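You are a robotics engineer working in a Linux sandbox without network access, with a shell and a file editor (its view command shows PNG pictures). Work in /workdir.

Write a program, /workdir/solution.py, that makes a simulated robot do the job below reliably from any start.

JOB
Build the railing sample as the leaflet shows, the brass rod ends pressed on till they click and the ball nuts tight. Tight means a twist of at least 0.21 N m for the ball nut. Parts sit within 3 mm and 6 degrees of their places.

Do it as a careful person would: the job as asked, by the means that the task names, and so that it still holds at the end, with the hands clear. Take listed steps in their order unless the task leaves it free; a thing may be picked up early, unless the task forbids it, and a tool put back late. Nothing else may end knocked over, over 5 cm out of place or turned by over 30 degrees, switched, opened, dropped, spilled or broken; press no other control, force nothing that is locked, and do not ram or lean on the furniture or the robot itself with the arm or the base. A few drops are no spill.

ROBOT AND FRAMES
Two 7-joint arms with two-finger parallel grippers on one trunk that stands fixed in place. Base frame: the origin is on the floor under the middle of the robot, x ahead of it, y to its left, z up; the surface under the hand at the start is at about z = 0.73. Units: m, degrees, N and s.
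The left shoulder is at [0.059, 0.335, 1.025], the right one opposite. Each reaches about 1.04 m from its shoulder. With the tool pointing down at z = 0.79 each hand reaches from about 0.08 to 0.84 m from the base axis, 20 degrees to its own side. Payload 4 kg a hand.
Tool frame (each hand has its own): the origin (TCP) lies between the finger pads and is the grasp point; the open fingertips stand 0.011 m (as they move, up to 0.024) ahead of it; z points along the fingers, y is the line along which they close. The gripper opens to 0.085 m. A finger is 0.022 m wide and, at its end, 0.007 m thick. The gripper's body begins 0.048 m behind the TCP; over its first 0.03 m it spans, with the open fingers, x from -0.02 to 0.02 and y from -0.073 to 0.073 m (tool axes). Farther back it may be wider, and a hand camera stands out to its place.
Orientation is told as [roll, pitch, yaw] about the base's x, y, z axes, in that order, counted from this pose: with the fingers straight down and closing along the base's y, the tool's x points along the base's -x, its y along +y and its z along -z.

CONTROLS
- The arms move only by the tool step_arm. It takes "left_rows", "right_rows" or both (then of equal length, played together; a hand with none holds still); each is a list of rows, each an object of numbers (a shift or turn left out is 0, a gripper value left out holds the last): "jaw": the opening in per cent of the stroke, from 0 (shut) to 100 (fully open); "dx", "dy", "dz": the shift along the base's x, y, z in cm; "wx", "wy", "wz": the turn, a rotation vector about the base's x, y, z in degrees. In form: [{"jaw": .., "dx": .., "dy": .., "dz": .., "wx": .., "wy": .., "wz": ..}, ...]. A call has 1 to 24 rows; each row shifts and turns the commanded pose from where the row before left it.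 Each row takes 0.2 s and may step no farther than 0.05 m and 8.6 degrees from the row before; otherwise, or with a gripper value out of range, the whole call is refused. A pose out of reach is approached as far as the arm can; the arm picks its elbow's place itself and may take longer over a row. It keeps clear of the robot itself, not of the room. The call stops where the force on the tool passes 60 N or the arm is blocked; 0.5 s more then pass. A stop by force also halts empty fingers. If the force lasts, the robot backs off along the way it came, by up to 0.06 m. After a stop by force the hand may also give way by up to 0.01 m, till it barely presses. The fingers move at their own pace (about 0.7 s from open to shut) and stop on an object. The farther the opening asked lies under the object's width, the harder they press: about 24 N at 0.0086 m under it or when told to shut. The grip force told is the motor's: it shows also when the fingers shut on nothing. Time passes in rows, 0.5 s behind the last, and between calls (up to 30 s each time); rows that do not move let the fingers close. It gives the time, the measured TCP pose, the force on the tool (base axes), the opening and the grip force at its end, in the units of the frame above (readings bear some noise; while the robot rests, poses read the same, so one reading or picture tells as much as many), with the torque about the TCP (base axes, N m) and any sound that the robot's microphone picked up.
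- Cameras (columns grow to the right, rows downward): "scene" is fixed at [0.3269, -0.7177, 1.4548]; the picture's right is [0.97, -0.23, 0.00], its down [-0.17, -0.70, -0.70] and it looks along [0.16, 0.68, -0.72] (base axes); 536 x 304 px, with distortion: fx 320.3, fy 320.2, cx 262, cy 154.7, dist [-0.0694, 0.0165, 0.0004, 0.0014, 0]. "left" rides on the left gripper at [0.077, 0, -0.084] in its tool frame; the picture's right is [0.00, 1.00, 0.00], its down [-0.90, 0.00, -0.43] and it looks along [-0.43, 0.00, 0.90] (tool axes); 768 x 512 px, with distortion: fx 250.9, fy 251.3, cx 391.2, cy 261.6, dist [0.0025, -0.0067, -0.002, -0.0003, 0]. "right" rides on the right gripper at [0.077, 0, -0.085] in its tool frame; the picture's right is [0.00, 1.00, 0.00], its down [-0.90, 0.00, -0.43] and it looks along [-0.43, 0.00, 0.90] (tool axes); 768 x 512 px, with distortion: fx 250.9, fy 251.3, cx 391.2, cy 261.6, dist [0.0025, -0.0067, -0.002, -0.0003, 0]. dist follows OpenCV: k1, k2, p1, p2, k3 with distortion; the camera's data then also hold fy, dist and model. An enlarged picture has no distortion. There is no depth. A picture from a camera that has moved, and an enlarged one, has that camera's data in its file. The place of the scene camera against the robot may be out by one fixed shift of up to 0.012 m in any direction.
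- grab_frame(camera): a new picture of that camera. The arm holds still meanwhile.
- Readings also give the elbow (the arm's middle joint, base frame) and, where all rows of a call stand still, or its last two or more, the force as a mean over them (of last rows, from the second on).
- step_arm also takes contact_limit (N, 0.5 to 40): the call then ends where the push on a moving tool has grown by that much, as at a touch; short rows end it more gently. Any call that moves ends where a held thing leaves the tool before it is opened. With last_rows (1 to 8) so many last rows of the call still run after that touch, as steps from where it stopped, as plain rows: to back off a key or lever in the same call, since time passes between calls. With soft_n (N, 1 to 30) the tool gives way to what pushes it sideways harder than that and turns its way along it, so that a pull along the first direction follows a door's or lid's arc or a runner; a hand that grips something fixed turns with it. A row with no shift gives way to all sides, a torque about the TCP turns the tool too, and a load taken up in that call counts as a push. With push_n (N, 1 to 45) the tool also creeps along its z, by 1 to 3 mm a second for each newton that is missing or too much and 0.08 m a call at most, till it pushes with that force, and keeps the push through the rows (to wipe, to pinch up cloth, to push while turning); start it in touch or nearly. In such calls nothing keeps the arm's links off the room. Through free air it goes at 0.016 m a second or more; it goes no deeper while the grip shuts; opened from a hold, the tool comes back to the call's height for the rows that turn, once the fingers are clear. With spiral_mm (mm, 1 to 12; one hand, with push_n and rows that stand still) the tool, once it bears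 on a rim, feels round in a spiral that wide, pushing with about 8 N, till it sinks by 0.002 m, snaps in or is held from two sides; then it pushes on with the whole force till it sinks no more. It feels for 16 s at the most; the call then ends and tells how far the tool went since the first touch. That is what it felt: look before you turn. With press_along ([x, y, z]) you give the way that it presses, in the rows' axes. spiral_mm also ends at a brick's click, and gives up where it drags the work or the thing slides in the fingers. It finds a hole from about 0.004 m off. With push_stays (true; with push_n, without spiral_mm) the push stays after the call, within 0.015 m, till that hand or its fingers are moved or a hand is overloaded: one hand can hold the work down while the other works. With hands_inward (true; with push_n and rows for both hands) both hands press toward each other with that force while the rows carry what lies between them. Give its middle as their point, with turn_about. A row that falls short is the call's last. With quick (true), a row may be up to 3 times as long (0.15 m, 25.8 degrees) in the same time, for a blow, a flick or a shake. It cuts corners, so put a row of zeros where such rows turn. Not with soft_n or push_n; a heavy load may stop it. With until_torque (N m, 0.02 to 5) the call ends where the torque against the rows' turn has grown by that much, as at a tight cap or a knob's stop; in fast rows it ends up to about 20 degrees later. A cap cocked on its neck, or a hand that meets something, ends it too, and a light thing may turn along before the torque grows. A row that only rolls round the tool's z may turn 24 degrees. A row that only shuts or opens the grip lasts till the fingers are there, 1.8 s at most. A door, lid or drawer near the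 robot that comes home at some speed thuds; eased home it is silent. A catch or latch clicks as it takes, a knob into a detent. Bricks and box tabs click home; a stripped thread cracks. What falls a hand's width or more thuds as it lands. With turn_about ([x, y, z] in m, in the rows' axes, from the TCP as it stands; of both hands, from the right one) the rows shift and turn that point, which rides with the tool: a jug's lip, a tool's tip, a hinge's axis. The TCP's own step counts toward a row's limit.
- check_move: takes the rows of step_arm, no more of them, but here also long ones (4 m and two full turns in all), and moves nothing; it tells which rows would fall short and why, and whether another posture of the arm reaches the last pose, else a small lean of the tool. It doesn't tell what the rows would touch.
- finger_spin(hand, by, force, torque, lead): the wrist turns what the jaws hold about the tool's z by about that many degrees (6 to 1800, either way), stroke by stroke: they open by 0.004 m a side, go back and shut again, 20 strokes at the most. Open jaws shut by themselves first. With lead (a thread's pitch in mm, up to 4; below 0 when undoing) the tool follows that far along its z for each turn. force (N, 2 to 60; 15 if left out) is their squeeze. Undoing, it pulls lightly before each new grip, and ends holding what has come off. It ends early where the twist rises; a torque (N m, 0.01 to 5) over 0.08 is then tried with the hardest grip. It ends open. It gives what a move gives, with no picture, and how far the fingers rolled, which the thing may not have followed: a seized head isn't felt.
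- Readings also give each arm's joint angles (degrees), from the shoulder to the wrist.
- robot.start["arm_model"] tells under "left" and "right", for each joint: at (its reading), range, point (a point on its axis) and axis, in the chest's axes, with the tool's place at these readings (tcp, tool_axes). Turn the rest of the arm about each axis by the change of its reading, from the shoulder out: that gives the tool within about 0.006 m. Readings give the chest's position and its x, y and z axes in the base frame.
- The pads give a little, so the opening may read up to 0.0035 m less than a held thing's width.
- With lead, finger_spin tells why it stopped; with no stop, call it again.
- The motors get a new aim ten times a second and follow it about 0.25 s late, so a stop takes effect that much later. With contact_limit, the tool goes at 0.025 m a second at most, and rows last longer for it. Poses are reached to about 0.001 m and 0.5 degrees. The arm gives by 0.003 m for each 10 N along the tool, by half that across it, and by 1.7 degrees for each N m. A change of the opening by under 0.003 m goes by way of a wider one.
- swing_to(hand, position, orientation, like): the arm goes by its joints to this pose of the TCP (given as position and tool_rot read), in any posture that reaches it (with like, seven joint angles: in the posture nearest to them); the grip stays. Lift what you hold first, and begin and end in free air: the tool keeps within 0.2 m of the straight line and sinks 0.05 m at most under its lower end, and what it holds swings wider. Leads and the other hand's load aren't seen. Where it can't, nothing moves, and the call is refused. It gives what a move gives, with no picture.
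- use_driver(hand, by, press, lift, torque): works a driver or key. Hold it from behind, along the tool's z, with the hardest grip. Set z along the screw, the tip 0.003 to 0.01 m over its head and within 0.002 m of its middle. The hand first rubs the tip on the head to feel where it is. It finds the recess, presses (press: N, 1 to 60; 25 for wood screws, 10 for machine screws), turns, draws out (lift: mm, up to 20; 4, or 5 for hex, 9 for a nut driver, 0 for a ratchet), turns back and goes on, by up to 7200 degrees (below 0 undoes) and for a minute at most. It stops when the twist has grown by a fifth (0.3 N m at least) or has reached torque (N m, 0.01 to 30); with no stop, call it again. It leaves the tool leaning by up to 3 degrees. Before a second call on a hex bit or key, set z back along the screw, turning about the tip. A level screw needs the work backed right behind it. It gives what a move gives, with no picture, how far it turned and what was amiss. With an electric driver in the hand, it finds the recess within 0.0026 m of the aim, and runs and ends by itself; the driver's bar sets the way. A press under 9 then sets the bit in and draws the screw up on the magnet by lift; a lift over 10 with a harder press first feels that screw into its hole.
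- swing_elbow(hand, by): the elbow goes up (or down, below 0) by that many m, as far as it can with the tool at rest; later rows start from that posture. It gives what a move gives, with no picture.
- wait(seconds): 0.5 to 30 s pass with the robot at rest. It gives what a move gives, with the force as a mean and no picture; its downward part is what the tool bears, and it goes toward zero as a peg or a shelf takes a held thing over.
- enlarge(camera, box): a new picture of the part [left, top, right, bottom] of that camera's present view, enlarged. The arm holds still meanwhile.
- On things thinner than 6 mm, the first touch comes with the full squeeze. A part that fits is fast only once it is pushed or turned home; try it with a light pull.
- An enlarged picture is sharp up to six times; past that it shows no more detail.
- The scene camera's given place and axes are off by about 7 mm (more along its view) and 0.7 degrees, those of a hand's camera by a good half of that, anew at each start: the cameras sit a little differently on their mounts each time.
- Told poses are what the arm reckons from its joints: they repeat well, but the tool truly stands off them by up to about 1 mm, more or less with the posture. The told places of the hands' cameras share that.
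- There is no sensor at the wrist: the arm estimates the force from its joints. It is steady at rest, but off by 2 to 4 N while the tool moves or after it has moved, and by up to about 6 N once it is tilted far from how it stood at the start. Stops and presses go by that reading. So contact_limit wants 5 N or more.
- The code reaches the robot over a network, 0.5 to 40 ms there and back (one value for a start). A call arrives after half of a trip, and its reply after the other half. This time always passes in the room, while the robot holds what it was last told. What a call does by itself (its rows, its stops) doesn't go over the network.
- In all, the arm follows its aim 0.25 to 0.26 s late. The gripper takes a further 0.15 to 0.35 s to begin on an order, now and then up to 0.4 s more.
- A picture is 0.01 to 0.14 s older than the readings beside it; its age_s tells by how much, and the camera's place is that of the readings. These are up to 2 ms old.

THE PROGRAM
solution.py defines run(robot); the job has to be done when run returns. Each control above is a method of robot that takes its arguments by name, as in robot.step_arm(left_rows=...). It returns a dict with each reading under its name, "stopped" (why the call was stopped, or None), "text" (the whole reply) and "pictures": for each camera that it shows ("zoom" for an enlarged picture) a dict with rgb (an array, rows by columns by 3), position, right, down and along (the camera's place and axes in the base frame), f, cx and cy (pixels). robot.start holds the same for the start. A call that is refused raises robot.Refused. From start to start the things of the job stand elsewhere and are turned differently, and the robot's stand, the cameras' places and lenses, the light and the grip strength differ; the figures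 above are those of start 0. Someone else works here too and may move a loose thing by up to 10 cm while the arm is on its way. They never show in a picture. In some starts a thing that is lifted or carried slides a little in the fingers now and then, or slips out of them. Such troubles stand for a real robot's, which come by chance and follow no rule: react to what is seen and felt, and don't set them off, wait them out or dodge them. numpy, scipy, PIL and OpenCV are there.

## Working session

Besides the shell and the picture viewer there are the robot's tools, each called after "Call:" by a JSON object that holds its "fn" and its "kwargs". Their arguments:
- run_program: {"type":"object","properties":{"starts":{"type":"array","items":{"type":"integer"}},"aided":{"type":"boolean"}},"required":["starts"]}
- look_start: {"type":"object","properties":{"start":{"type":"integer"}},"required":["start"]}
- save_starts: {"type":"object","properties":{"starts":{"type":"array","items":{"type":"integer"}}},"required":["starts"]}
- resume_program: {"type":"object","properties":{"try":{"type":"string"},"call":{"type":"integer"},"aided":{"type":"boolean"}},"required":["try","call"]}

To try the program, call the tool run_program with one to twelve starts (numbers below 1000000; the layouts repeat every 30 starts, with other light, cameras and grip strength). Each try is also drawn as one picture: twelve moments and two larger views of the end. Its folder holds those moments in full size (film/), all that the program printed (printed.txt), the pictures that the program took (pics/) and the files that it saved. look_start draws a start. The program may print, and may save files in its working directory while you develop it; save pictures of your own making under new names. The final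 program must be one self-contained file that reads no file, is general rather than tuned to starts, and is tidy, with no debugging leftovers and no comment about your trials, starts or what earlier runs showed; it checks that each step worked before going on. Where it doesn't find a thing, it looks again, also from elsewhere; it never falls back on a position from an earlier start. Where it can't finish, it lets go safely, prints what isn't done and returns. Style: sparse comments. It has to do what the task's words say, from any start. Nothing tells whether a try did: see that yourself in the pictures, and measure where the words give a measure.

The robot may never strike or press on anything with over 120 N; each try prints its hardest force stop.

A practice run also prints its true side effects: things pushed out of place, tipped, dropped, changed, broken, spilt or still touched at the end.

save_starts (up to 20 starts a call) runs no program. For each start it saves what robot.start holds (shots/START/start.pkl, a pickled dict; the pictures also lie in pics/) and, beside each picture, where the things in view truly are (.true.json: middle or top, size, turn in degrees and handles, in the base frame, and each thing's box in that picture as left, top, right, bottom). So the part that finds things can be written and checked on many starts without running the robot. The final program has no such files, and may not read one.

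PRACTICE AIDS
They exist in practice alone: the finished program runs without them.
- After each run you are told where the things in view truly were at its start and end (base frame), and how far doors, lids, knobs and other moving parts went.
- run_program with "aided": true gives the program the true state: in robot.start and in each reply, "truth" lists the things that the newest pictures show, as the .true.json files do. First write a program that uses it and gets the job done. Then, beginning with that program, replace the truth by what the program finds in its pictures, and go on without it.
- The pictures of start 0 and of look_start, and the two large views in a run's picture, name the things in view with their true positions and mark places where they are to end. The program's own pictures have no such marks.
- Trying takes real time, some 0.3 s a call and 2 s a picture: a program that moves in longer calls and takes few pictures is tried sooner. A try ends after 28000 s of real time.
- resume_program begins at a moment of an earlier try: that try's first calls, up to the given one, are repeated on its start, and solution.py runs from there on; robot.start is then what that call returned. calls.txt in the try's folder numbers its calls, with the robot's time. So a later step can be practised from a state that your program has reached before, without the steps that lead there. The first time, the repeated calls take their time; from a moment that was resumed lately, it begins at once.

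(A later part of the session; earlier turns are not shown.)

```bash
cd /workdir; cat dev/k_find.py
```

```text
CELL, LIFT = 2 * MM, 0.025 * Z
PARTS = {'post': 2, 'cover': 2, 'rod': 3, 'end': 3, 'neck': 2, 'rail': 1, 'washer': 2, 'nut': 2}
# Ways to rest on a level, the usual one first: a tilt about y, and the turn after which it looks the same from above.
RESTS = {'post': [(0, 90), (90, 180)], 'cover': [(0, 90), (90, 360), (180, 90)], 'rod': [(91.1, 360)],
         'end': [(0, 0), (90, 180)], 'neck': [(0, 0), (90, 180)], 'rail': [(0, 180), (90, 180)],
         'washer': [(0, 0), (90, 360), (180, 0)], 'nut': [(0, 0), (76, 360)], 'full rack': [(0, 180)], 'block': [(0, 90)]}


class Thing:
    """A part or fixture; it is plain if it rests squarely on a known level."""

    def __init__(self, kind, T, score=1.0, plain=True):
        self.kind, self.shape, self.T, self.score, self.plain = kind, SHAPES[kind], T, score, plain
        self.grip, self.width, self.way_out, self.failures = None, None, LIFT, 0

    @property
    def middle(self):
        return apply(self.T, self.shape.middle)

    @property
    def merit(self):
        return self.score + 0.06 * self.plain

    @property
    def cloud(self):
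        return np.vstack([apply(self.T, self.shape.cloud), self.middle])

    def box(self, margin):
        corners = self.shape.corners
        return apply(self.T, corners + margin * np.sign(corners - self.shape.middle))


def about(point, R):
    return pose(point, R) @ pose(-np.asarray(point))


def resting(shape, R, xy, level):
    """The pose with the middle over xy and the lowest point on the level."""
    return pose(np.r_[xy - (R @ shape.middle)[:2], level - (shape.vertices @ R[2]).min()], R)


def inside(thing, points):
    """How far within the edge of the mat or the plate points lie."""
    return (thing.shape.high[:2] - np.abs((points[..., :2] - thing.T[:2, 3]) @ thing.T[:2, :2])).min(axis=-1)


class Ground:
    """The levels on which things lie."""

    def __init__(self, mat, plate):
        self.mat, self.plate = mat, plate

    def height(self, points):
        return np.select([inside(self.plate, points) > -3 * MM, inside(self.mat, points) > -2 * MM], [PLATE + 2.5 * MM, MAT], TABLE)

    def carries(self, thing):
        """Whether a pose keeps clear of the levels under it."""
        cloud = thing.cloud
        levels = np.select([inside(self.plate, cloud) > 5 * MM, inside(self.mat, cloud) > 8 * MM], [PLATE, MAT], TABLE)
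        return (cloud[:, 2] > levels - 6 * MM).all()

    def bears(self, level, points, margin):
        if level == TABLE:
            return inside(self.mat, points) < margin
        return inside(self.plate if level == PLATE else self.mat, points) > -margin


def rests(kind):
    """The tilts, periods and levels at which a kind may rest, the usual one first."""
    stands = {'rod': [(90, 360, RAISED)], 'washer': [(0, 0, RAISED)]}
    return stands.get(kind, []) + [(*rest, level) for rest, level in product(RESTS[kind], (MAT, TABLE, PLATE))]


def twins(kind, T, close=False):
    """Poses that are easily taken for this one."""
    if kind == 'post':
        return [T] if T[2, 2] > 0.7 else [T, T @ about([0, 0, POST_TOP / 2], turn(Y, 180))]
    if kind == 'full rack':
        return [T, T @ pose(R=turn(Z, 180))]
    flips = kind == 'rod' or close and kind in ('cover', 'washer', 'end')
    return [T, T @ about(SHAPES[kind].middle, turn(Y, 180))] if flips else [T]


def drilled(views, T):
    """A post's pose, turned by a quarter if its cross holes show on the other faces."""
    def vote(view, T):
        eye = apply(inv(T), view.eye) - HOLES[1] * Z
        pixels = (abs(eye[0]) - 0.015) / np.linalg.norm(eye) * 0.011 * view.scale(apply(T, HOLES[1] * Z))
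        scores, share = view.agreement(BORES, T, grid((0.6, 0.6), (0.6, 0.6), (0.6, 0.6)) * MM)
        return (scores.max() - 0.12) * share * np.clip((pixels - 1.5) / 6, 0, 1)

    return max((T, T @ pose(R=turn(Z, 90))), key=lambda T: sum(vote(view, T) for view in views))


def colour_fits(views, kind, T):
    """From 0 to 1, how well the colour of its top suits the thing."""
    cloud = apply(T, SHAPES[kind].cloud)
    top = cloud[cloud[:, 2] >= np.percentile(cloud[:, 2], 75) - MM]
    colours = [sample(view.rgb, view.project(top[shown])) for view in views if (shown := view.shows(top)).any()]
    r, _, b = np.vstack(colours + [[90, 90, 90]]).astype(float).T
    warmth = b / (r + 1)
    if kind in ('neck', 'end'):
        return min(np.mean((warmth < 0.42)[b < 200]) / 0.2, 1)
    if kind == 'block':
        return min(np.mean((warmth > 0.35) & (warmth < 0.72)) / 0.5, 1)
    return min(np.mean((warmth > 0.68) | (r < 60)) / 0.5, 1)


def weigh(views, kind, T, slant=0, close=False):
    """Fits a guess, which may be tilted by so many degrees, to the pictures that show it and scores it."""
    shape = SHAPES[kind]
    views = [view for view in views if view.shows(apply(T, shape.corners)).any()]
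    if not views:
        return Thing(kind, T, 0.0)
    span, reaches = ((7, 1), (2.5, 1.5, 1, 0.7)) if close else ((4.5, 1.5), (4, 2.5, 1.5))
    T = seek(views, shape, [T], grid(span, span, None) * MM, 0.7 * span[1] * MM if close else MM)
    things = []
    for T in twins(kind, T, close):
        T = fit(views, shape, T, pose(apply(T, shape.middle)), (2, 2, 0.15 + slant / 2, 0.1 + slant, 0.1 + slant, 3), reaches)
        T = drilled(views, T) if kind == 'post' else T
        clutter = 0 if close else max(np.mean([view.clutter(shape, T) for view in views]), 0)
        score = (support(views, shape, T) - 0.6 * clutter) * (1 + colour_fits(views, kind, T)) / 2
        things.append(Thing(kind, T, score, not slant))
    return max(things, key=lambda thing: thing.score + 0.025 * thing.T[2, 2])


def study(views, thing, ground):
    """Tries all the ways in which a thing may rest where it is."""
    kind, shape, middle = thing.kind, thing.shape, thing.middle
    axis = thing.T[:3, 0 if abs(thing.T[2, 2]) > 0.7 else 2]
    heading, shifts = np.degrees(np.arctan2(axis[1], axis[0])), grid((12, 1.5), (12, 1.5), None) * MM
    square = []
    for tilt, period, level in rests(kind):
        if ground.bears(level, middle, 0.02):
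            yaws = heading + np.arange(0, period + 1, 10 if shape.radius < 0.05 else 90)
            poses = [resting(shape, turn(Z, yaw) @ turn(Y, tilt), middle[:2], level) for yaw in yaws]
            square.append(weigh(views, kind, seek(views, shape, poses, shifts, MM), close=True))
    square.sort(key=lambda guess: -guess.score)
    slope = min(15, np.degrees(0.012 / shape.radius))
    tips = [np.eye(3)] + [turn(unit(direction), slope) for direction in ring(1, 0, 8)]
    tipped, shifts = [], grid((6, 1.5), (6, 1.5), (9, 3)) * MM
    for guess in [thing] + square[:2]:
        T = seek(views, shape, [about(guess.middle, R) @ guess.T for R in tips], shifts, MM)
        tipped.append(weigh(views, kind, T, 6, close=True))
    return max(filter(ground.carries, square + tipped), key=lambda guess: guess.merit, default=None)


def locate(view, frame, T, reach):
    """The pose of the plate, which may have slid this far; frame holds the shapes that ride on it. None if it doesn't show."""
    step = max(reach / 36, MM)
    turns = np.linspace(-1, 1, 3 + 2 * int(reach / 0.012)) * min(reach / 0.006, 25)
    shifts = grid((reach, step), (reach, step), None)
    poses = [T @ pose(R=turn(Z, angle)) for angle in turns]
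    scores = np.array([sum(np.multiply(*view.agreement(shape, U @ local, shifts, 0.7 * step)) for shape, local in frame) for U in poses])
    best, shift = np.unravel_index(scores.argmax(), scores.shape)
    T, plate = shifted(poses[best], shifts[shift]), SHAPES['plate']
    T = fit([view], plate, T, T, (2, 2, 0.05, 0.01, 0.01, 1), (2 + step / MM, 1.5, 1, 0.7))
    return T if support([view], plate, T) > 0.25 else None


def spot_plate(views):
    """The plate's rough pose, by the red label on it."""
    shape, shifts, best, least = SHAPES['plate'], grid((30, 2), (30, 2), None) * MM, None, 0.1
    for view in views:
        r, g, b = view.rgb.astype(float).transpose(2, 0, 1)
        red = (r > 1.7 * g) & (r > 1.6 * b) & (r > 60) & (b > 0.7 * g)
        _, _, stats, centres = cv2.connectedComponentsWithStats(red.astype(np.uint8))
        for spot in view.on_level(centres[1:][stats[1:, 4] > 25], PLATE) + 0.025 * X:
            if 0.2 < spot[0] < 0.8 and abs(spot[1]) < 0.5:
                scores = np.multiply(*view.agreement(shape, pose(spot), shifts, 1.5 * MM))
                if scores.max() > least:
                    best, least = pose(spot + shifts[scores.argmax()]), scores.max()
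    return best


def calibrate(views, fingers, tool, plate):
    """A camera's error of mounting and the plate's pose, from pictures of the plate and of the open fingers."""
    shape, shifts = SHAPES['plate'], grid((24, 1.5), (24, 1.5), None) * MM
    turned = [plate @ pose(R=turn(Z, yaw)) for yaw in range(-9, 10, 3)]
    seen = np.median([seek([view], shape, turned, shifts, MM) for view in views], axis=0)
    plate = pose(seen[:3, 3], turn(Z, np.degrees(np.arctan2(seen[1, 0], seen[0, 0]))))
    sigma = np.r_[4 * MM, 4 * MM, 7 * MM, [0.007] * 3, 5 * MM, 5 * MM, 0.5 * MM, 1e-3, 1e-3, 0.03]
    mount, far = np.eye(4), [(view, shape) for view in views]
    for sights, reaches in ((far, (8, 6, 5, 4, 3, 2, 1.5)), (far + [(fingers, OPEN_PADS)], (2.5, 2, 1.5, 1, 0.8))):
        for view, _ in sights:
            view.T = view.told @ mount

        def model(x):
            return [view.T @ inv(view.T @ nudge(x)) @ (tool if view is fingers else plate @ nudge(x[6:])) for view, _ in sights]

        x, quality = adjust(sights, model, sigma, np.multiply(reaches, MM))
        mount, plate = mount @ nudge(x), plate @ nudge(x[6:])
    for view in views:
        view.T = view.told @ mount
    return mount, plate, quality


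def blank(mask, points):
    cv2.fillConvexPoly(mask, cv2.convexHull(points.round().astype(np.int32)), 0)


class Chart:
    """Pictures laid on a level of the bench, as seen from straight above."""

    def __init__(self, views, ground, low, high):
        self.views, self.ground, self.low = [copy(view) for view in views], ground, np.asarray(low)
        self.size = tuple(((high - self.low) / CELL).round().astype(int).tolist())
        self.places = self.low + np.dstack(np.meshgrid(*map(np.arange, self.size))) * CELL
        self.free = np.ones(self.size[::-1], np.uint8)
        blurs = [(0.4 * CELL * view.f / (view.eye[2] - MAT)) ** 2 - 1 for view in views]
        self.tones = [cv2.GaussianBlur(view.tone, (0, 0), np.sqrt(blur)) if blur > 0.5 else view.tone for view, blur in zip(views, blurs)]
        self.open = [np.pad(np.ones(view.size[::-1] - 6, np.float32), 3) for view in views]
        for view, mask in zip(views, self.open):
            for shape, T in view.hands:
                for local in (apply(inv(view.T) @ T, solid) for solid in shape.solids):
                    if (local[:, 2] > 0.01).all():
                        blank(mask, view.pixels(local))

    def explain(self, thing):
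        """Takes a thing that is known out of the search."""
        for view in self.views:
            view.blockers = view.blockers + [(thing.shape, thing.T)]
        for solid in thing.shape.solids:
            footprint = apply(thing.T, solid)[:, None, :2] + ring(4 * MM, 0, 8)[:, :2]
            blank(self.free, (footprint.reshape(-1, 2) - self.low) / CELL)

    def vacant(self, thing):
        u, v = np.clip((thing.middle[:2] - self.low) / CELL, 0, np.array(self.size) - 1).astype(int)
        return self.free[v, u]

    def edges(self, z):
        total, weight = 0.0, 0.6
        for view, *images in zip(self.views, self.open, self.tones):
            H = inv(view.T)[:3] @ [[CELL, 0, self.low[0]], [0, CELL, self.low[1]], [0, 0, z], [0, 0, 1]]
            H[:2] = view.f * H[:2] + np.outer(view.centre, H[2])
            shown, tone = (cv2.warpPerspective(image, H, self.size, flags=cv2.INTER_LINEAR | cv2.WARP_INVERSE_MAP)
                           for image in images)
            total, weight = total + directions(tone, 10 * view.grain) * shown[..., None], weight + shown[..., None]
        field = total / weight * self.free[..., None]
        return field - cv2.blur(field, (11, 11))

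    def guesses(self, shape, tilt, period, level, count):
        """The poses at which the outline from above best meets the edges."""
        borne = self.ground.bears(level, self.places, 0.01) & (self.free > 0)
        if borne.sum() < 2000:
            return []
        T = resting(shape, tilt, np.zeros(2), level)
        points, tangents = shape.contour(apply(inv(T), [0, 0, level + 0.6]), 400)
        points, normals = apply(T, points), np.cross(tangents @ tilt.T, Z)
        half = int(np.linalg.norm(points[:, :2], axis=1).max() / CELL) + 2
        field = np.pad(self.edges(np.median(points[:, 2])), ((half, half), (half, half), (0, 0)))
        best, which = np.zeros(self.size[::-1], np.float32), np.zeros(self.size[::-1])
        for yaw in np.linspace(0, period, 1 + int(np.radians(period) * half / 2.2), endpoint=False):
            R, template = turn(Z, yaw)[:2].T, np.zeros((2 * half + 1, 2 * half + 1, 2), np.float32)
            u, v = (half + points @ R / CELL).round().astype(int).T
            np.add.at(template, (v, u), pattern(normals @ R))
            score = cv2.matchTemplate(field, template, cv2.TM_CCORR)
            which[score > best], best = yaw, np.maximum(score, best)
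        peaks = (best == ndimage.maximum_filter(best, 9)) & (best > 0.05) & borne
        order = np.argsort(-best[peaks])[:count]
        return [resting(shape, turn(Z, yaw) @ tilt, xy, level) for xy, yaw in zip(self.places[peaks][order], which[peaks][order])]

    def search(self, wanted, known):
        """Finds so many things of each kind: first the plain ones, then the faint ones and those that rest oddly."""
        found = []
        for thing in known:
            self.explain(thing)
        for ways, enough in ((1, 0.62), (1, 0.44), (None, 0.4), (None, 0.2)):
            candidates = []
            for kind, count in wanted.items():
                missing = count - sum(thing.kind == kind for thing in found)
                for tilt, period, level in rests(kind)[:ways] if missing else ():
                    guesses = self.guesses(SHAPES[kind], turn(Y, tilt), period, level, missing + 4)
                    candidates += [weigh(self.views, kind, T, 0 if ways else 5) for T in guesses]
            for thing in sorted(candidates, key=lambda thing: -thing.score):
                room = sum(other.kind == thing.kind for other in found) < wanted[thing.kind]
                if thing.score > enough and room and self.vacant(thing):
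                    found.append(thing)
                    self.explain(thing)
        return found


def furnish(views, plate):
    """The mat and the leaflet behind it."""
    shape = SHAPES['mat']
    mat = seek(views, shape, [plate @ pose([0, 0, MAT - PLATE], turn(Z, yaw)) for yaw in np.arange(-4, 4.1)],
               grid((80, 4), (80, 4), None) * MM, 3 * MM)
    mat = fit(views, shape, mat, mat, (5, 5, 0.1, 0.01, 0.01, 1), (6, 3))
    behind = [mat @ pose([shape.high[0] + 0.07, 0, TABLE - MAT + 2 * MM], turn(Z, yaw)) for yaw in range(-24, 25, 2)]
    leaflet = seek(views, SHAPES['leaflet'], behind, grid((68, 4), (140, 4), None) * MM, 3 * MM)
    return Thing('mat', mat), Thing('leaflet', fit(views, SHAPES['leaflet'], leaflet, leaflet, (5, 8, 1, 0.2, 2, 2), (8, 5, 3, 2)))
```

```bash
cd /workdir; cat dev/k_arm.py; cat dev/k_parts.py
```

```text
def fingertip(width):
    """How far the fingertips stand ahead of the TCP at this opening."""
    return np.sqrt(0.057 ** 2 - (width / 2 - 0.0063) ** 2) - 0.033


@lru_cache(maxsize=None)
def hand_shape(opening):
    w, tip = opening / 2, fingertip(opening * MM) / MM

    def finger(half, *profile):
        return [np.array([[x, s * y, z] for x in (half, -half) for y, z in profile]) for s in (1, -1)]

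    def box(x0, x1, hy, z0, z1):
        return np.vstack([rect((x1 - x0) / 2, hy, z, (x0 + x1) / 2) for z in (z0, z1)])

    return Shape(bodies=finger(11, (w, tip), (w + 7, tip), (w + 13.5, tip - 6), (w + 13.5, tip - 38), (w, tip - 38)) +
                 finger(18, (w + 2, tip - 38), (w + 14, tip - 30), (w + 30, tip - 46), (62 + w / 4, -65), (45, -100), (13, -100), (13, -55)) +
                 [box(-20, 20, 38, -48, -100), box(-52, -28, 15, -83, -120), box(64, 98, 13, -84, -117), box(30, 80, 45, -117, -170),
                  np.vstack([ring(r, z, 12) for r, z in ((33, -80), (39, -100), (48, -150), (48, -355))])])


def coordinates(T):
    """Position, tilt vector and yaw of a tool pose."""
    tilt = unit(np.cross(-Z, T[:3, 2])) * np.arccos(np.clip(-T[2, 2], -1, 1))
    flat = Rotation.from_rotvec(-tilt).as_matrix() @ T[:3, :3] @ DOWN
    return np.r_[T[:3, 3], tilt[:2], np.arctan2(flat[1, 0], flat[0, 0])]


def polyline(corners):
    """Tool poses one row apart through these coordinates."""
    c = [corners[0][None]]
    for a, b in zip(corners, corners[1:]):
        steps = max(np.linalg.norm(b[:3] - a[:3]) / 0.04, np.linalg.norm(b[3:] - a[3:]) / np.radians(7.1))
        if steps > 1e-4:
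            c.append(np.linspace(a, b, int(np.ceil(steps)) + 1)[1:])
    c = np.vstack(c)
    T = np.tile(np.eye(4), (len(c), 1, 1))
    T[:, :3, 3] = c[:, :3]
    T[:, :3, :3] = (Rotation.from_rotvec(c[:, 3:] * [1, 1, 0]) * Rotation.from_rotvec(c[:, 3:] * [0, 0, 1])).as_matrix() @ DOWN
    return T


def row(A, B, share=1.0):
    step = np.r_[100 * (B[:3, 3] - A[:3, 3]), np.degrees(rotvec(B[:3, :3] @ A[:3, :3].T))] * share
    return dict(zip(('dx', 'dy', 'dz', 'wx', 'wy', 'wz'), step.round(5).tolist()))


REST = {'dx': 0.0}
SWIVELS = np.radians([25, 10, 40, 55, 70])
SIGHT = turn(Y, -13) @ Z


class Setback(Exception):
    pass


class Link:
    """The robot's controls and its newest readings."""

    def __init__(self, robot):
        self.robot, self.reading, self.heard = robot, robot.start, ''

    def call(self, control, **arguments):
        try:
            reply = getattr(self.robot, control)(**arguments)
        except self.robot.Refused as refusal:
            raise Setback(f'{control} was refused: {refusal}')
        if 'left_position' in reply:
            self.reading = reply
        self.heard += ''.join(line for line in reply['text'].splitlines() if line.startswith('heard'))
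        return reply


class Arm:
    def __init__(self, link, side):
        self.link, self.side = link, side
        self.chain = Chain(link.robot.start, side)
        self.first = View(link.robot.start['pictures'][side])
        self.camera = inv(self.T) @ self.first.told
        self.mount = np.eye(4)
        self.held = None

    def read(self, name):
        return np.array(self.link.reading[f'{self.side}_{name}'])

    @property
    def T(self):
        return pose(self.read('position'), Rotation.from_euler('xyz', self.read('tool_rot'), degrees=True).as_matrix() @ DOWN)

    @property
    def opening(self):
        return round(float(self.read('opening')) / MM)

    @property
    def hand(self):
        return hand_shape(self.opening)

    def play(self, rows, **guards):
        for first in range(0, len(rows), 24):
            before = self.T
            reply = self.link.call('step_arm', **{f'{self.side}_rows': rows[first:first + 24]}, **guards)
            if self.held and not self.holds(self.held.width):
                back = (before - self.T)[:3, 3]
                self.held.T = shifted(self.T @ self.held.grip, back * 0.05 / max(np.linalg.norm(back), 0.05))
                raise Setback(f'the {self.held.kind} slipped out')
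            if reply['stopped']:
                break
        return reply

    def holds(self, width):
        return max(width - 5 * MM, 2 * MM) < self.read('opening') < width + 5 * MM

    def line(self, T, step=0.04, rest=0, **guards):
        """Goes straight to a pose."""
        here = self.T
        count = max(np.linalg.norm(T[:3, 3] - here[:3, 3]) / step, np.linalg.norm(rotvec(T[:3, :3] @ here[:3, :3].T)) / np.radians(8))
        count = int(count) + 1
        return self.play([row(here, T, 1 / count)] * count + [REST] * rest, **guards)

    def shift(self, d, **options):
        return self.line(shifted(self.T, d), **options)

    def miss(self, T):
        here = self.T
        return max(np.linalg.norm(T[:3, 3] - here[:3, 3]), 0.1 * np.linalg.norm(rotvec(T[:3, :3] @ here[:3, :3].T)))

    def settle(self, T, within=0.3 * MM):
        for _ in range(3):
            if self.miss(T) < within:
                return
            if self.line(T, rest=1)['stopped']:
                break
        if self.miss(T) > within + 2 * MM:
            raise Setback('the hand did not reach its place')

    def open(self, width):
        self.play([{'jaw': float(np.clip(width / 0.085 * 100, 0, 100))}, REST])

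    def span(self, sense):
        """How many degrees the tool can still roll about its axis in this sense."""
        path = np.array([self.T @ pose(R=turn(Z, sense * angle)) for angle in range(5, 400, 5)])
        room = self.chain.room(self.chain.follow(np.radians(self.read('joint angles'))[None], path[None]))[0]
        return 5 * int(np.argmax(np.r_[room, -90] < min(room[0] - 1, 8)))

    def roll(self, degrees, sink=0.0):
        count = int(abs(degrees) / 23) + 1
        return self.play([{'wz': -degrees / count, 'dz': -100 * sink / count}] * count)

    def wind_back(self):
        """Rolls the tool back as far as it goes, and raises the elbow if that leaves only a short stroke."""
        for _ in range(4):
            self.roll(-self.span(-1))
            if self.span(1) > 240:
                return
            self.link.call('swing_elbow', hand=self.side, by=0.03)

    def ease(self, poses):
        """The joints' room at each pose, for the best elbow swivel."""
        return self.chain.room(self.chain.inverse(np.asarray(poses), SWIVELS, np.ones(len(SWIVELS)))).max(axis=1)

    def clearance(self, poses, points):
        """How near the hand and its load come to the points or to the mat."""
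        bodies = [(self.hand, poses)] + ([(self.held.shape, poses @ self.held.grip)] if self.held else [])
        return min(min(shape.clearance(Ts, points), (Ts[:, 2, :3] @ shape.vertices.T + Ts[:, 2, 3:]).min(initial=2) - MAT)
                   for shape, Ts in bodies)

    def home(self, yaw=0.0):
        return np.r_[self.chain.shoulder[:2] + [0.33, 0.08 * self.chain.outward], 1.14, 0, 0, yaw]

    def ways(self, start, last):
        """Corners of plain paths between two sets of coordinates; a load may stay low till it is near its goal."""
        span = np.linalg.norm(last[:2] - start[:2])
        lifts = start[2] + np.array([0.012, 0.025, 0.045] if self.held else [0.025])
        for height in np.unique(np.maximum([0, *lifts, 0.86, 0.93, 1.0, 1.07, 1.15], min(start[2], last[2]))):
            a, b = (np.r_[c[:2], max(c[2], height), c[3:]] for c in (start, last))
            upright = (a + b) / 2 * [1, 1, 1, 0, 0, 1]
            for via in ([], [upright], [np.r_[self.home()[:2], upright[2:]]]):
                yield [start, a, *via, b, last]
            for short, turned in product((0.08, 0.14, 0.22), (a, b)) if self.held and b[2] > a[2] + 0.025 else ():
                foot = b[:2] + (a - b)[:2] * short / max(span, short)
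                yield [start, a, np.r_[foot, a[2], turned[3:]], np.r_[foot, b[2:]], b, last]

    @staticmethod
    def detours(start, last, count):
        """Corners of paths that wander at random."""
        for _ in range(count):
            a, b = (c + np.eye(6)[2] * np.random.choice([0, 0.03, 0.08, 0.2]) for c in (start, last))
            vias = np.linspace(a, b, 4)[1:3] + np.random.normal(0, [0.1, 0.1, 0.07, 0.3, 0.3, 0.7], (2, 6))
            yield [start, a, *vias, b, last]

    def route(self, q, here, goals, points, wander=False):
        """The best clear path that the joints can follow to one of the goals, each a pose and those that follow it."""
        start, options = coordinates(here), []
        for index, (first, *others) in enumerate(goals):
            end = coordinates(first)
            tail = [coordinates(T) for T in others]
            for c in tail:
                c[5] = end[5] + (c[5] - end[5] + np.pi) % (2 * np.pi) - np.pi
            spin = (end[5] - start[5]) % (2 * np.pi)
            for yaw in (spin, spin - 2 * np.pi):
                last, *rest = [c + np.eye(6)[5] * (start[5] + yaw - end[5]) for c in [end] + tail]
                beyond = polyline([last] + rest)[1:]
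                for corners in self.detours(start, last, 250 // len(goals) + 1) if wander else self.ways(start, last):
                    path = polyline(corners)
                    aloft = np.linalg.norm(np.diff(path[:, :2, 3], axis=0), axis=1) @ (path[1:, 2, 3] - min(start[2], last[2]) + 0.03)
                    options.append((index, len(path), len(path) + 400 * aloft * bool(self.held), np.vstack([path, beyond])))
        longest = max(len(path) for *_, path in options)
        padded = np.array([path[np.minimum(np.arange(longest), len(path) - 1)] for *_, path in options])
        room = self.chain.room(self.chain.follow(np.tile(q, (len(options), 1)), padded))
        least = (room - np.minimum(room[:, :1] - 2.5, 0)).min(axis=1)
        costs = np.array([option[2] for option in options]) + np.maximum(20 - room[:, -1], 0) + np.maximum(12 - least, 0)
        for k in np.argsort(costs):
            index, count, _, path = options[k]
            if least[k] > 1 and self.passes(path[:count], points):
                return index, path[:count]
        return None

    def find_way(self, goals, points):
        q = np.radians(self.read('joint angles'))
        return self.route(q, self.T, goals, points) or self.route(q, self.T, goals, points, True)

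    def passes(self, path, points):
        """Whether a path keeps its distance; straight above its ends it may be as close as these are."""
        free = np.ones(len(path), bool)
        for end in path[[0, -1]]:
            above = (np.abs(path - end)[:, :2] < 1e-3).all(axis=(1, 2))
            if self.clearance(path[above], points) < min(self.clearance(end[None], points) - 2 * MM, 0.008):
                return False
            free &= ~above
        return self.clearance(path[free], points) > 0.014

    def follow(self, path):
        """Follows a path, at half speed with a load."""
        parts = 2 if self.held else 1
        return self.play([row(A, B, 1 / parts) for A, B in zip(path, path[1:]) for _ in range(parts)] + [REST] * 2)

    def travel(self, goals, points):
        """Goes to the first pose of one of the goals and tells which."""
        index, path = self.find_way(goals, points) or self.unwind(goals, points)
        if len(path) > 1:
            if self.follow(path)['stopped'] or self.miss(path[-1]) > 0.015:
                raise Setback(f'the {self.side} arm was held up on its way')
        return index

    def unwind(self, goals, points):
        """Swings high up into a fresh posture from which a goal can be reached."""
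        for goal in goals:
            T = polyline([self.home(coordinates(goal[0])[5])])
            for q in self.chain.inverse(T, SWIVELS, np.ones(len(SWIVELS)))[0]:
                if self.chain.room(q) > 5 and self.route(q, T[0], [goal], points):
                    self.rise(points)
                    self.link.call('swing_to', hand=self.side, position=T[0, :3, 3].tolist(), like=np.degrees(q).tolist(),
                                   orientation=Rotation.from_matrix(T[0, :3, :3] @ DOWN).as_euler('xyz', degrees=True).tolist())
                    if found := self.find_way(goals, points):
                        return found
        raise Setback(f'the {self.side} arm finds no way')

    def rise(self, points):
        yaw = coordinates(self.T)[5]
        goals = [polyline([self.home(yaw + change)]) for change in (0, 1, -1)]
        found = self.find_way(goals, points)
        if found is None:
            self.shift([0, 0, max(1.14 - self.T[2, 3], 0)])
        elif len(found[1]) > 1:
            self.follow(found[1])

    def photo(self, points):
        """An enlarged picture of these points from where the hand is."""
        size = self.first.size
        uv = np.clip(self.first.pixels(apply(inv(self.T @ self.camera), points)), 0, size)
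        half = size * np.clip((np.ptp(uv, axis=0) / size).max(), 1 / 6, 1) / 2
        middle = np.clip((uv.min(axis=0) + uv.max(axis=0)) / 2, half, size - half)
        box = np.r_[middle - half, middle + half].round().astype(int).tolist()
        picture = self.link.call('enlarge', camera=self.side, box=box)['pictures']['zoom']
        return View(picture, self.mount, [(hand_shape(self.opening + 2), self.T)])

    def viewpoints(self, point, distance, yaws, lean):
        """Tool poses that show the point clear of the fingers, as upright as the reach allows."""
        inward = unit((self.chain.shoulder - point) * [1, 1, 0])
        for slant in (0, 12, -12, 24, 36):
            turns = [turn(np.cross(Z, inward), slant) @ aim(yaw, lean) for yaw in yaws]
            poses = np.array([pose(point - R @ (distance * SIGHT + self.camera[:3, 3]), R) for R in turns])
            easy = self.ease(poses) > 12
            if easy.any():
                return poses[easy]
        return []


def rounded(half, radius, z):
    corner = ring(radius, z, 16)[:5] + [half - radius, half - radius, 0]
    return np.vstack([corner @ turn(Z, angle).T for angle in (0, 90, 180, 270)])


def bore(z, radius, x):
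    return loop(ring(radius, 0, 24)[:, [2, 0, 1]] + [x, 0, z])


TABLE, MAT, RAISED, PLATE = 0.730, 0.742, 0.750, 0.754
SPAN, HOLES, POST_TOP, STUD_TOP = 0.080, (0.055, 0.088, 0.121), 0.150, 0.202
ROD_LENGTH = 0.1995
WIDTHS = {'post': 0.030, 'cover': 0.052, 'rod': 0.010, 'end': 0.020, 'neck': 0.0255, 'rail': 0.040, 'washer': 0.036, 'nut': 0.034}
CROSS_HOLES = np.vstack([bore(z / MM, 5.4, x) for z in HOLES for x in (14.8, -14.8)])

SHAPES = {
    'plate': Shape(blocks=[prism(rect(36.8, 128.9, -1), rect(36.8, 128.9, 0))] +
                          [prism(rect(12.6, 12.6, 0, 0, y), rect(12.6, 12.6, 36, 0, y), rect(10.1, 10.1, 38.2, 0, y))
                           for y in (80, -80)],
                   marks=[loop(rect(8, 30, 1, -25))]),
    'mat': Shape(bodies=[np.vstack([rect(199.5, 429.7, z) for z in (-1, 0)])]),
    'leaflet': Shape(bodies=[[(x, y, z) for x, z in ((0, 0), (144, 260), (170, 0)) for y in (211, -211)]]),
    'rack': Shape(bodies=[np.vstack([rect(85, 5, z, 0, y) for z in (0, 12)]) for y in (65, -65)]),
    'block': Shape(bodies=[np.vstack([rect(11.8, 11.8, z) for z in (0, 12)])]),
    'post': Shape(bodies=[lathe((3.7, 150), (3.7, 201.2), (3, 202))],
                  blocks=[prism(rect(14.8, 14.8, 0), rect(14.8, 14.8, 150))], marks=[CROSS_HOLES]),
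    'cover': Shape(bodies=[np.vstack([rounded(26, 3.4, 0), rounded(26, 3.4, 8.9), rounded(24.6, 2.4, 10.3)]),
                           np.vstack([rounded(21.5, 3.2, 10.3), rounded(21.5, 3.2, 13), rounded(20.5, 2.2, 14)])],
                   marks=[loop(rect(15.5, 15.5, z)) for z in (0, 14, 14)]),
    'rod': Shape(bodies=[lathe((8.8, 0), (8.8, -2.7), (6.8, -4.5), (2.5, -5.4)), lathe((4.95, 0), (4.95, 189.2), (3.7, 190)),
                         lathe((3, 190), (3, 198.7), (2.3, 199.5))]),
    'end': Shape(bodies=[lathe((8.2, 0), (9.85, 1.5), (9.85, 15.2), (9.3, 17.3), (8.1, 19.1), (6.3, 20.4), (3.5, 21.2))]),
    'neck': Shape(bodies=[lathe((11.8, 0), (12.55, 1.9), (12.9, 3.2), (12.9, 10.8), (12.55, 12.1), (11.8, 14))],
                  marks=[loop(ring(radius, z)) for radius in (5.35, 11.8) for z in (0, 14)]),
    'rail': Shape(blocks=[prism(rect(19.9, 124.7, 0), rect(19.9, 124.7, 19.7))],
                  marks=[loop(ring(5.3, z) + [0, y, 0]) for y in (80, -80) for z in (0, 19.7)]),
    'washer': Shape(bodies=[lathe((18.05, 0), (18.05, 5.6), (17, 6.8), (13.5, 8.8))],
                    marks=[loop(ring(5.4, 8.8)), loop(ring(13.5, 8.8)), loop(ring(5.4, 0))]),
    'nut': Shape(bodies=[lathe(*[(17 * np.sin(a), 25.1 + 17 * np.cos(a)) for a in np.linspace(0.05, 2.6, 14)]),
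                         lathe((10.6, 0), (10.6, 9))]),
}
SLOTS = [pose([x, 0.1, 0.017], turn(X, 90)) for x in (-0.06, 0, 0.06)]
SHAPES['full rack'] = Shape(bodies=[body / MM for body in SHAPES['rack'].bodies] +
                                   [apply(slot, body) / MM for slot in SLOTS for body in SHAPES['rod'].bodies])
BORES = copy(SHAPES['post'])
BORES.bodies, BORES.marks = [], CROSS_HOLES * MM
PAD_EDGE = [(6.05 + 4.8 * np.cos(a), 5.9 + 4.8 * np.sin(a)) for a in np.linspace(0, np.pi / 2, 6)] + [(10.85, -26.7)]
OPEN_PADS = Shape(bodies=[[(0.4 + side * x, finger * y, z) for x, z in PAD_EDGE for side in (1, -1) for y in (42.5, 49.15)]
                          for finger in (1, -1)])


def grid(*spans):
    """All points of a lattice; each span is (half width, step) or None."""
    axes = [np.arange(-(span[0] // span[1]), span[0] // span[1] + 1) * span[1] if span else [0.0] for span in spans]
    return np.array(np.meshgrid(*axes, indexing='ij')).reshape(len(spans), -1).T
```

```bash
cd /workdir; cat dev/k_vis.py; cat dev/k_kin.py
```

```text
def ring(radius, z, n=48):
    a = np.linspace(0, 2 * np.pi, n, endpoint=False)
    return np.c_[radius * np.cos(a), radius * np.sin(a), np.full(n, z)]


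def rect(hx, hy, z, x=0.0, y=0.0):
    return np.array([[x + hx, y + hy, z], [x - hx, y + hy, z], [x - hx, y - hy, z], [x + hx, y - hy, z]], float)


def loop(points):
    return np.stack([points, np.roll(points, -1, axis=0)], axis=1)


def lathe(*profile):
    return np.vstack([ring(r, z) for r, z in profile])


def prism(*levels):
    """Edges of a stack of like polygons."""
    return np.vstack([loop(p) for p in levels] + [np.stack(pair, axis=1) for pair in zip(levels, levels[1:])])


def hidden(planes, eye, points):
    """Which points the convex body hides from the eye."""
    a = planes[:, :3] @ eye + planes[:, 3]
    b = points @ planes[:, :3].T + planes[:, 3]
    t = a / np.where(a == b, 1e-12, a - b)
    enter = np.where((a > 0) & (b <= 0), t, 0).max(axis=1)
    leave = np.where((a <= 0) & (b > 0), t, 1).min(axis=1)
    return ~((a > 0) & (b > 0)).any(axis=1) & (0 < enter) & (enter < leave)


class Shape:
    """A part in mm: convex bodies seen by their outline, convex blocks seen by their edges, and marks."""

    def __init__(self, bodies=(), blocks=(), marks=()):
        self.bodies = [np.asarray(b) * MM for b in bodies]
        self.marks = np.vstack([np.empty((0, 2, 3)), *blocks, *marks]) * MM
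        solids = self.bodies + [b.reshape(-1, 3) * MM for b in blocks]
        hulls = [ConvexHull(solid[::3] if len(solid) > 90 else solid) for solid in solids]
        self.planes = [np.unique(hull.equations.round(7), axis=0) + [0, 0, 0, 0.15 * MM] for hull in hulls]
        self.solids, self.vertices = solids, np.vstack(solids)
        self.low, self.high = self.vertices.min(axis=0), self.vertices.max(axis=0)
        self.middle, self.radius = (self.low + self.high) / 2, np.linalg.norm(self.high - self.low) / 2
        self.corners = np.array(np.meshgrid(*zip(self.low, self.high))).reshape(3, -1).T

    @cached_property
    def cloud(self):
        """Points on the surface, some 5 mm apart."""
        points = []
        for solid, planes in zip(self.solids, self.planes):
            spans = zip(solid.min(axis=0), solid.max(axis=0))
            grid = np.array(np.meshgrid(*[np.linspace(a, b, min(3 + 2 * int((b - a) / 0.011), 45)) for a, b in spans])).reshape(3, -1).T
            depth = (grid @ planes[:, :3].T + planes[:, 3]).max(axis=1)
            points.append(grid[(depth < 1.5 * MM) & (depth > -3 * MM)])
        return np.vstack(points)

    def clearance(self, poses, points, enough=0.03):
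        """How near the points come to the shape in any of these poses."""
        least = enough
        for T in poses:
            near = points[(np.abs(points - apply(T, self.middle)) < np.abs(T[:3, :3]) @ (self.high - self.middle) + least).all(axis=1)]
            local = (near - T[:3, 3]) @ T[:3, :3]
            for solid, planes in zip(self.solids, self.planes):
                close = local[((local > solid.min(axis=0) - enough) & (local < solid.max(axis=0) + enough)).all(axis=1)]
                least = (close @ planes[:, :3].T + planes[:, 3]).max(axis=1).min(initial=least)
            if least < 0:
                break
        return least

    def hides(self, eye, points):
        return np.any([hidden(planes, eye, points) for planes in self.planes], axis=0)

    def contour(self, eye, count):
        """Points and tangents along what shows from the eye, in the part's frame."""
        segments = [self.marks]
        for body in self.bodies:
            ahead = unit(body.mean(axis=0) - eye)
            side = unit(np.cross(ahead, np.eye(3)[np.argmin(np.abs(ahead))]))
            rays = (body - eye) @ np.array([side, np.cross(ahead, side), ahead]).T
            hull = cv2.convexHull((1000 * rays[:, :2] / rays[:, 2:]).astype(np.float32), returnPoints=False)
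            segments.append(loop(body[hull.ravel()]))
        a, b = np.vstack(segments).swapaxes(0, 1)
        lengths = np.linalg.norm(unit(b - eye) - unit(a - eye), axis=1)
        ends = np.cumsum(lengths)
        at = (np.arange(count) + 0.5) / count * ends[-1]
        k = np.searchsorted(ends, at)
        points = b[k] + (a - b)[k] * ((ends[k] - at) / lengths[k])[:, None]
        shown = ~self.hides(eye, points)
        return points[shown], unit(b - a)[k][shown]

    def halo(self, eye, count, gap):
        """Points and tangents along a line that runs round the silhouette at this gap."""
        points, tangents = self.contour(eye, count)
        across = unit(np.cross(tangents, points - eye))
        points, tangents, across = np.r_[points, points], np.r_[tangents, tangents], np.r_[across, -across]
        outside = ~np.any([self.hides(eye, 3 * (points + d * across) - 2 * eye) for d in (0.5 * MM, 1.5 * gap)], axis=0)
        return (points + gap * across)[outside], tangents[outside]


def sample(image, uv):
    uv = uv.astype(np.float32)
    flat = uv.reshape(len(uv), -1, 2)
    values = cv2.remap(image, flat[..., 0], flat[..., 1], cv2.INTER_LINEAR, borderMode=cv2.BORDER_REPLICATE)
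    return values.reshape(uv.shape[:-1] + image.shape[2:])


def directions(image, faint):
    """Edge directions with the angle doubled, so that their sign drops out; length 1 for a clear edge."""
    gx, gy = (cv2.Sobel(image, cv2.CV_32F, *d, scale=1 / 8) for d in ((1, 0), (0, 1)))
    xx, yy, xy = (product @ np.ones(3, np.float32) for product in (gx * gx, gy * gy, gx * gy))
    return np.dstack([xx - yy, 2 * xy]) / (xx + yy + faint ** 2)[..., None]


def pattern(normals):
    """The doubled directions of a contour, weighted so that its rarer directions count as much as the common ones."""
    weights = (normals @ inv(normals.T @ normals + 0.15 * len(normals) * np.eye(2)) * normals).sum(axis=1)
    u, v = normals.T
    return (np.c_[u * u - v * v, 2 * u * v] * (weights / weights.sum())[:, None]).astype(np.float32)


class View:
    """An undistorted picture, its camera pose and the things that may stand in its way."""

    def __init__(self, picture, mount=np.eye(4), hands=()):
        axes = Rotation.from_matrix(np.array([picture['right'], picture['down'], picture['along']]).T).as_matrix()
        self.told = pose(picture['position'], axes)
        self.T = self.told @ mount
        self.f, self.centre = picture['f'], np.array([picture['cx'], picture['cy']])
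        self.rgb = np.ascontiguousarray(picture['rgb'])
        self.size = np.array(self.rgb.shape[1::-1])
        self.hands = self.blockers = list(hands)
        self.blurred = {}

    def among(self, things):
        self.blockers = self.hands + [(thing.shape, thing.T) for thing in things]
        return self

    @cached_property
    def tone(self):
        return cv2.GaussianBlur(np.sqrt(self.rgb.astype(np.float32) + 8), (0, 0), 1.0)

    @cached_property
    def edges(self):
        return directions(self.tone, 4 * self.grain)

    @cached_property
    def grain(self):
        slopes = np.dstack([cv2.Sobel(self.tone, cv2.CV_32F, *d, scale=1 / 8)[::3, ::3] for d in ((1, 0), (0, 1))])
        return float(np.percentile(np.linalg.norm(slopes, axis=2), 40)) + 0.005

    @property
    def eye(self):
        return self.T[:3, 3]

    def pixels(self, local):
        return self.centre + self.f * local[..., :2] / np.maximum(local[..., 2:], 1e-3)

    def project(self, points):
        return self.pixels(apply(inv(self.T), points))

    def on_level(self, uv, z):
        rays = np.c_[(np.reshape(uv, (-1, 2)) - self.centre) / self.f, np.ones(np.size(uv) // 2)] @ self.T[:3, :3].T
        return self.eye + rays * ((z - self.eye[2]) / np.minimum(rays[:, 2], -1e-3))[:, None]

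    def shows(self, points, border=3):
        uv = self.project(points)
        shown = ((uv > border) & (uv < self.size - 1 - border)).all(axis=1)
        rays = unit(points - self.eye)
        for shape, T in self.blockers:
            middle = apply(T, shape.middle) - self.eye
            near = shown & ((rays @ middle) ** 2 > middle @ middle - shape.radius ** 2)
            if near.any():
                shown[near] = ~shape.hides(apply(inv(T), self.eye), apply(inv(T), points[near]))
        return shown

    def outline(self, shape, T, count, gap=0.0):
        """The shown points of a part's contour, their normals in the picture, and the share that shows."""
        eye = apply(inv(T), self.eye)
        points, tangents = shape.halo(eye, count, gap) if gap else shape.contour(eye, count)
        shown = self.shows(apply(T, points))
        points, tangents = points[shown], tangents[shown]
        along = unit(self.project(apply(T, points + tangents * 0.1 * MM)) - self.project(apply(T, points)))
        return points, along[:, ::-1] * [1, -1], shown.mean() if len(shown) else 0.0

    def scale(self, point):
        return self.f / max(apply(inv(self.T), point)[2], 0.02)

    def match(self, shape, T, reach, count=400):
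        """For points of the contour, the nearest clear edge across it."""
        points, normals, _ = self.outline(shape, T, count)
        if not len(points):
            return points, normals, np.empty(0), np.empty(0)
        uv = self.project(apply(T, points))
        wide = max(reach * self.scale(apply(T, shape.middle)), 2.0)
        steps = np.arange(-np.ceil(wide) - 2, np.ceil(wide) + 3)
        line = uv[:, None] + steps[:, None] * normals[:, None]
        along = (normals[:, ::-1] * [-1, 1])[:, None]
        profile = sum(sample(self.tone, line + k * along) for k in (-2, 0, 2)) / 3
        slope = np.linalg.norm(profile[:, 2:] - profile[:, :-2], axis=2) / 2
        before, here, after = slope[:, :-2], slope[:, 1:-1], slope[:, 2:]
        clear = here ** 2 / (here ** 2 + (4 * self.grain) ** 2)
        merit = clear * here ** 0.2 * np.exp(-(steps[2:-2] / wide) ** 2) * ((here >= before) & (here > after))
        k = (np.arange(len(uv)), merit.argmax(axis=1))
        offset = steps[2:-2][k[1]] + np.clip(0.5 * (after[k] - before[k]) / np.maximum(2 * here[k] - before[k] - after[k], 1e-6), -1, 1)
        return points, normals, (uv * normals).sum(axis=1) + offset, clear[k] * (merit[k] > 0)

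    def clutter(self, shape, T):
        """How much of the ground just outside the silhouette has strong edges along it."""
        points, normals, _ = self.outline(shape, T, 120, 4 / self.scale(apply(T, shape.middle)))
        if len(points) < 8:
            return 0.0
        edges = sample(self.edges, self.project(apply(T, points)))
        return float((edges * np.linalg.norm(edges, axis=1, keepdims=True) ** 4 * pattern(normals)).sum())

    def agreement(self, shape, T, shifts=np.zeros((1, 3)), blur=0.4 * MM, count=240):
        """How well edges in the picture run along the contour, for each shift of the part, and how much of it shows."""
        points, normals, share = self.outline(shape, T, count)
        if len(points) < 8:
            return np.zeros(len(shifts)), 0.0
        sigma = round(max(blur * self.scale(apply(T, shape.middle)), 0.5) * 2) / 2
        if sigma not in self.blurred:
            self.blurred[sigma] = cv2.GaussianBlur(self.edges, (0, 0), sigma) * np.sqrt(1 + (sigma / 2) ** 2)
        R = self.T[:3, :3]
        local = ((apply(T, points) - self.eye) @ R).astype(np.float32) + (shifts @ R).astype(np.float32)[:, None]
        return np.tensordot(sample(self.blurred[sigma], self.pixels(local)), pattern(normals)), share


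def nudge(x):
    return pose(x[:3], Rotation.from_rotvec(x[3:6]).as_matrix())


def adjust(sights, model, sigma, reaches):
    """Robust fit of contours: sights pairs views with shapes, model(x) gives their poses, sigma how free each x is."""
    x = np.zeros(len(sigma))
    for reach in reaches:
        matches = [(view, view.scale(apply(T, shape.middle)) * reach / 4, *view.match(shape, T, reach))
                   for (view, shape), T in zip(sights, model(x * sigma))]
        weight = np.concatenate([match[-1] for match in matches])

        def misfit(x):
            return np.concatenate([((view.project(apply(T, points)) * normals).sum(axis=1) - target) / scale
                                   for (view, scale, points, normals, target, _), T in zip(matches, model(x * sigma))])

        r = misfit(x)
        J = np.array([(misfit(x + d) - r) / 1e-3 for d in 1e-3 * np.eye(len(x))]).T
        step = np.zeros(len(x))
        for k in range(8):
            w = 0.1 * weight / (1 + (r + J @ step) ** 2 / (9 if k < 2 else 1)) ** (1 if k < 5 else 2)
            step = -np.linalg.solve(J.T @ (w[:, None] * J) + np.eye(len(x)), J.T @ (w * r) + x)
        x = x + step
    near = np.abs(r + J @ step) < 1.5
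    return x * sigma, float((weight * near).sum() / max(len(weight), 1))


def fit(views, shape, T, pivot, free, reaches):
    """Fits a part's pose; free tells how far it may shift (mm) along and turn (degrees) about the pivot's axes."""
    rest = inv(pivot) @ T
    sigma = np.r_[np.multiply(free[:3], MM), np.radians(free[3:])]
    x, _ = adjust([(view, shape) for view in views], lambda x: [pivot @ nudge(x) @ rest] * len(views), sigma, np.multiply(reaches, MM))
    return pivot @ nudge(x) @ rest


def support(views, shape, T):
    """How well the pictures bear a pose out, from 0 to 1."""
    scores, shares = np.array([np.r_[view.agreement(shape, T)] for view in views]).T
    return float(scores @ shares / (shares.sum() + 0.1))


def seek(views, shape, poses, shifts, blur):
    """The best of these poses, with the best of these shifts."""
    scores = np.array([sum(np.multiply(*view.agreement(shape, T, shifts, blur, 120)) for view in views) for T in poses])
    best, shift = np.unravel_index(scores.argmax(), scores.shape)
    return shifted(poses[best], shifts[shift])
from collections import namedtuple
from contextlib import suppress
from copy import copy
from functools import cached_property, lru_cache
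from itertools import product

import numpy as np
import cv2
from scipy import ndimage
from scipy.spatial import ConvexHull, cKDTree
from scipy.spatial.transform import Rotation

MM = 0.001
X, Y, Z = np.eye(3)
DOWN = np.diag([-1.0, 1.0, -1.0])


def turn(axis, degrees):
    return Rotation.from_rotvec(np.asarray(axis, float) * degrees, degrees=True).as_matrix()


def rotvec(R):
    return Rotation.from_matrix(R).as_rotvec()


def unit(v):
    return v / np.maximum(np.linalg.norm(v, axis=-1, keepdims=True), 1e-12)


def aim(yaw, lean=0.0):
    """Tool pointing down; a positive lean lowers the camera and swings the fingers away from it."""
    return turn(Z, yaw) @ turn(Y, -lean) @ DOWN


def pose(p=(0, 0, 0), R=np.eye(3)):
    T = np.eye(4)
    T[:3, :3], T[:3, 3] = R, p
    return T


def shifted(T, d):
    return pose(T[:3, 3] + d, T[:3, :3])


def apply(T, points):
    return np.asarray(points) @ T[:3, :3].T + T[:3, 3]


inv = np.linalg.inv


class Chain:
    """Kinematics of one arm, for batches of postures (radians)."""

    def __init__(self, start, side):
        model = start['arm_model'][side]
        chest = pose(start['chest position'], np.array(start['chest axes']).T)
        self.at = np.radians(model['at'])
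        self.low, self.high = np.radians(model['range']).T
        self.points = apply(chest, model['point'])
        self.axes = unit(np.array(model['axis']) @ chest[:3, :3].T)
        self.tool = chest @ pose(model['tcp'], Rotation.from_matrix(np.array(model['tool_axes']).T).as_matrix())
        self.cross = np.array([np.cross(np.eye(3), a) for a in self.axes])
        T, points, axes = self.forward(np.zeros((1, 7)))
        self.sense = np.sign(axes[0].sum(axis=1))
        self.upright = T[0, :3, :3]
        self.shoulder = points[0, 1]
        self.upper, self.fore, self.hand = np.diff(np.r_[points[0, 1::2, 2], T[0, 2, 3]])
        self.outward = np.sign(self.shoulder[1])

    def forward(self, q):
        """Tool poses, joint points and joint axes."""
        n = len(q)
        R, t = np.tile(np.eye(3), (n, 1, 1)), np.zeros((n, 3))
        points, axes = np.empty((n, 7, 3)), np.empty((n, 7, 3))
        sin, cos = np.sin(q - self.at), np.cos(q - self.at)
        for j, K in enumerate(self.cross):
            points[:, j], axes[:, j] = R @ self.points[j] + t, R @ self.axes[j]
            R = R @ (np.eye(3) + sin[:, j, None, None] * K + (1 - cos[:, j, None, None]) * (K @ K))
            t = points[:, j] - R @ self.points[j]
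        T = np.tile(np.eye(4), (n, 1, 1))
        T[:, :3, :3], T[:, :3, 3] = R @ self.tool[:3, :3], R @ self.tool[:3, 3] + t
        return T, points, axes

    def follow(self, q, paths):
        """Postures [path, step, joint] along tool paths, moving the joints as little as can be."""
        postures = []
        for goal in paths.swapaxes(0, 1):
            for _ in range(2):
                T, points, axes = self.forward(q)
                J = np.concatenate([np.cross(axes, T[:, None, :3, 3] - points), axes], axis=2)
                error = np.c_[goal[:, :3, 3] - T[:, :3, 3], np.cross(T[:, :3, :3], goal[:, :3, :3], axis=1).sum(axis=2) / 2]
                q = q + (J @ np.linalg.solve(J.swapaxes(1, 2) @ J + 1e-5 * np.eye(6), error[..., None]))[..., 0]
            postures.append(q)
        return np.stack(postures, axis=1)

    def room(self, q):
        """Degrees left to the nearest joint stop, straight elbow or straight wrist."""
        stops = np.minimum(q - self.low, self.high - q).min(axis=-1)
        bends = np.minimum(q[..., 3] - np.radians(22), np.abs(q[..., 5]) - np.radians(10))
        return np.nan_to_num(np.degrees(np.minimum(stops, bends)), nan=-90)

    def inverse(self, T, swivel, flip):
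        """Postures [pose, option, joint] for elbow swivels and wrist flips; NaN where out of reach."""
        line = T[:, :3, 3] - self.hand * T[:, :3, 2] - self.shoulder
        far = np.linalg.norm(line, axis=1, keepdims=True)
        n = line / far
        out = unit(np.cross(Z, n))
        up = np.cross(n, out)
        along = (self.upper ** 2 - self.fore ** 2 + far ** 2) / (2 * far)
        across = np.sqrt(np.where(along < self.upper, self.upper ** 2 - along ** 2, np.nan))
        swivel = swivel[:, None] * self.outward
        elbow = (along * n)[:, None] + across[:, None] * (np.cos(swivel) * up[:, None] + np.sin(swivel) * out[:, None])
        angles, R = [], np.eye(3)
        for link, sign in ((elbow, 1), (line[:, None] - elbow, 1), (T[:, None, :3, 2], flip)):
            v = np.einsum('...ji,...j->...i', R, unit(link))
            a, b = np.arctan2(sign * v[..., 1], sign * v[..., 0]), sign * np.arccos(np.clip(v[..., 2], -1, 1))
            ca, sa, cb, sb = np.cos(a), np.sin(a), np.cos(b), np.sin(b)
            R = R @ np.stack([ca * cb, -sa, ca * sb, sa * cb, ca, sa * sb, -sb, 0 * a, cb], -1).reshape(a.shape + (3, 3))
            angles += [a, b]
        rest = R.swapaxes(-1, -2) @ T[:, None, :3, :3] @ self.upright.T
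        return np.stack(angles + [np.arctan2(rest[..., 1, 0], rest[..., 0, 0])], -1) * self.sense
```

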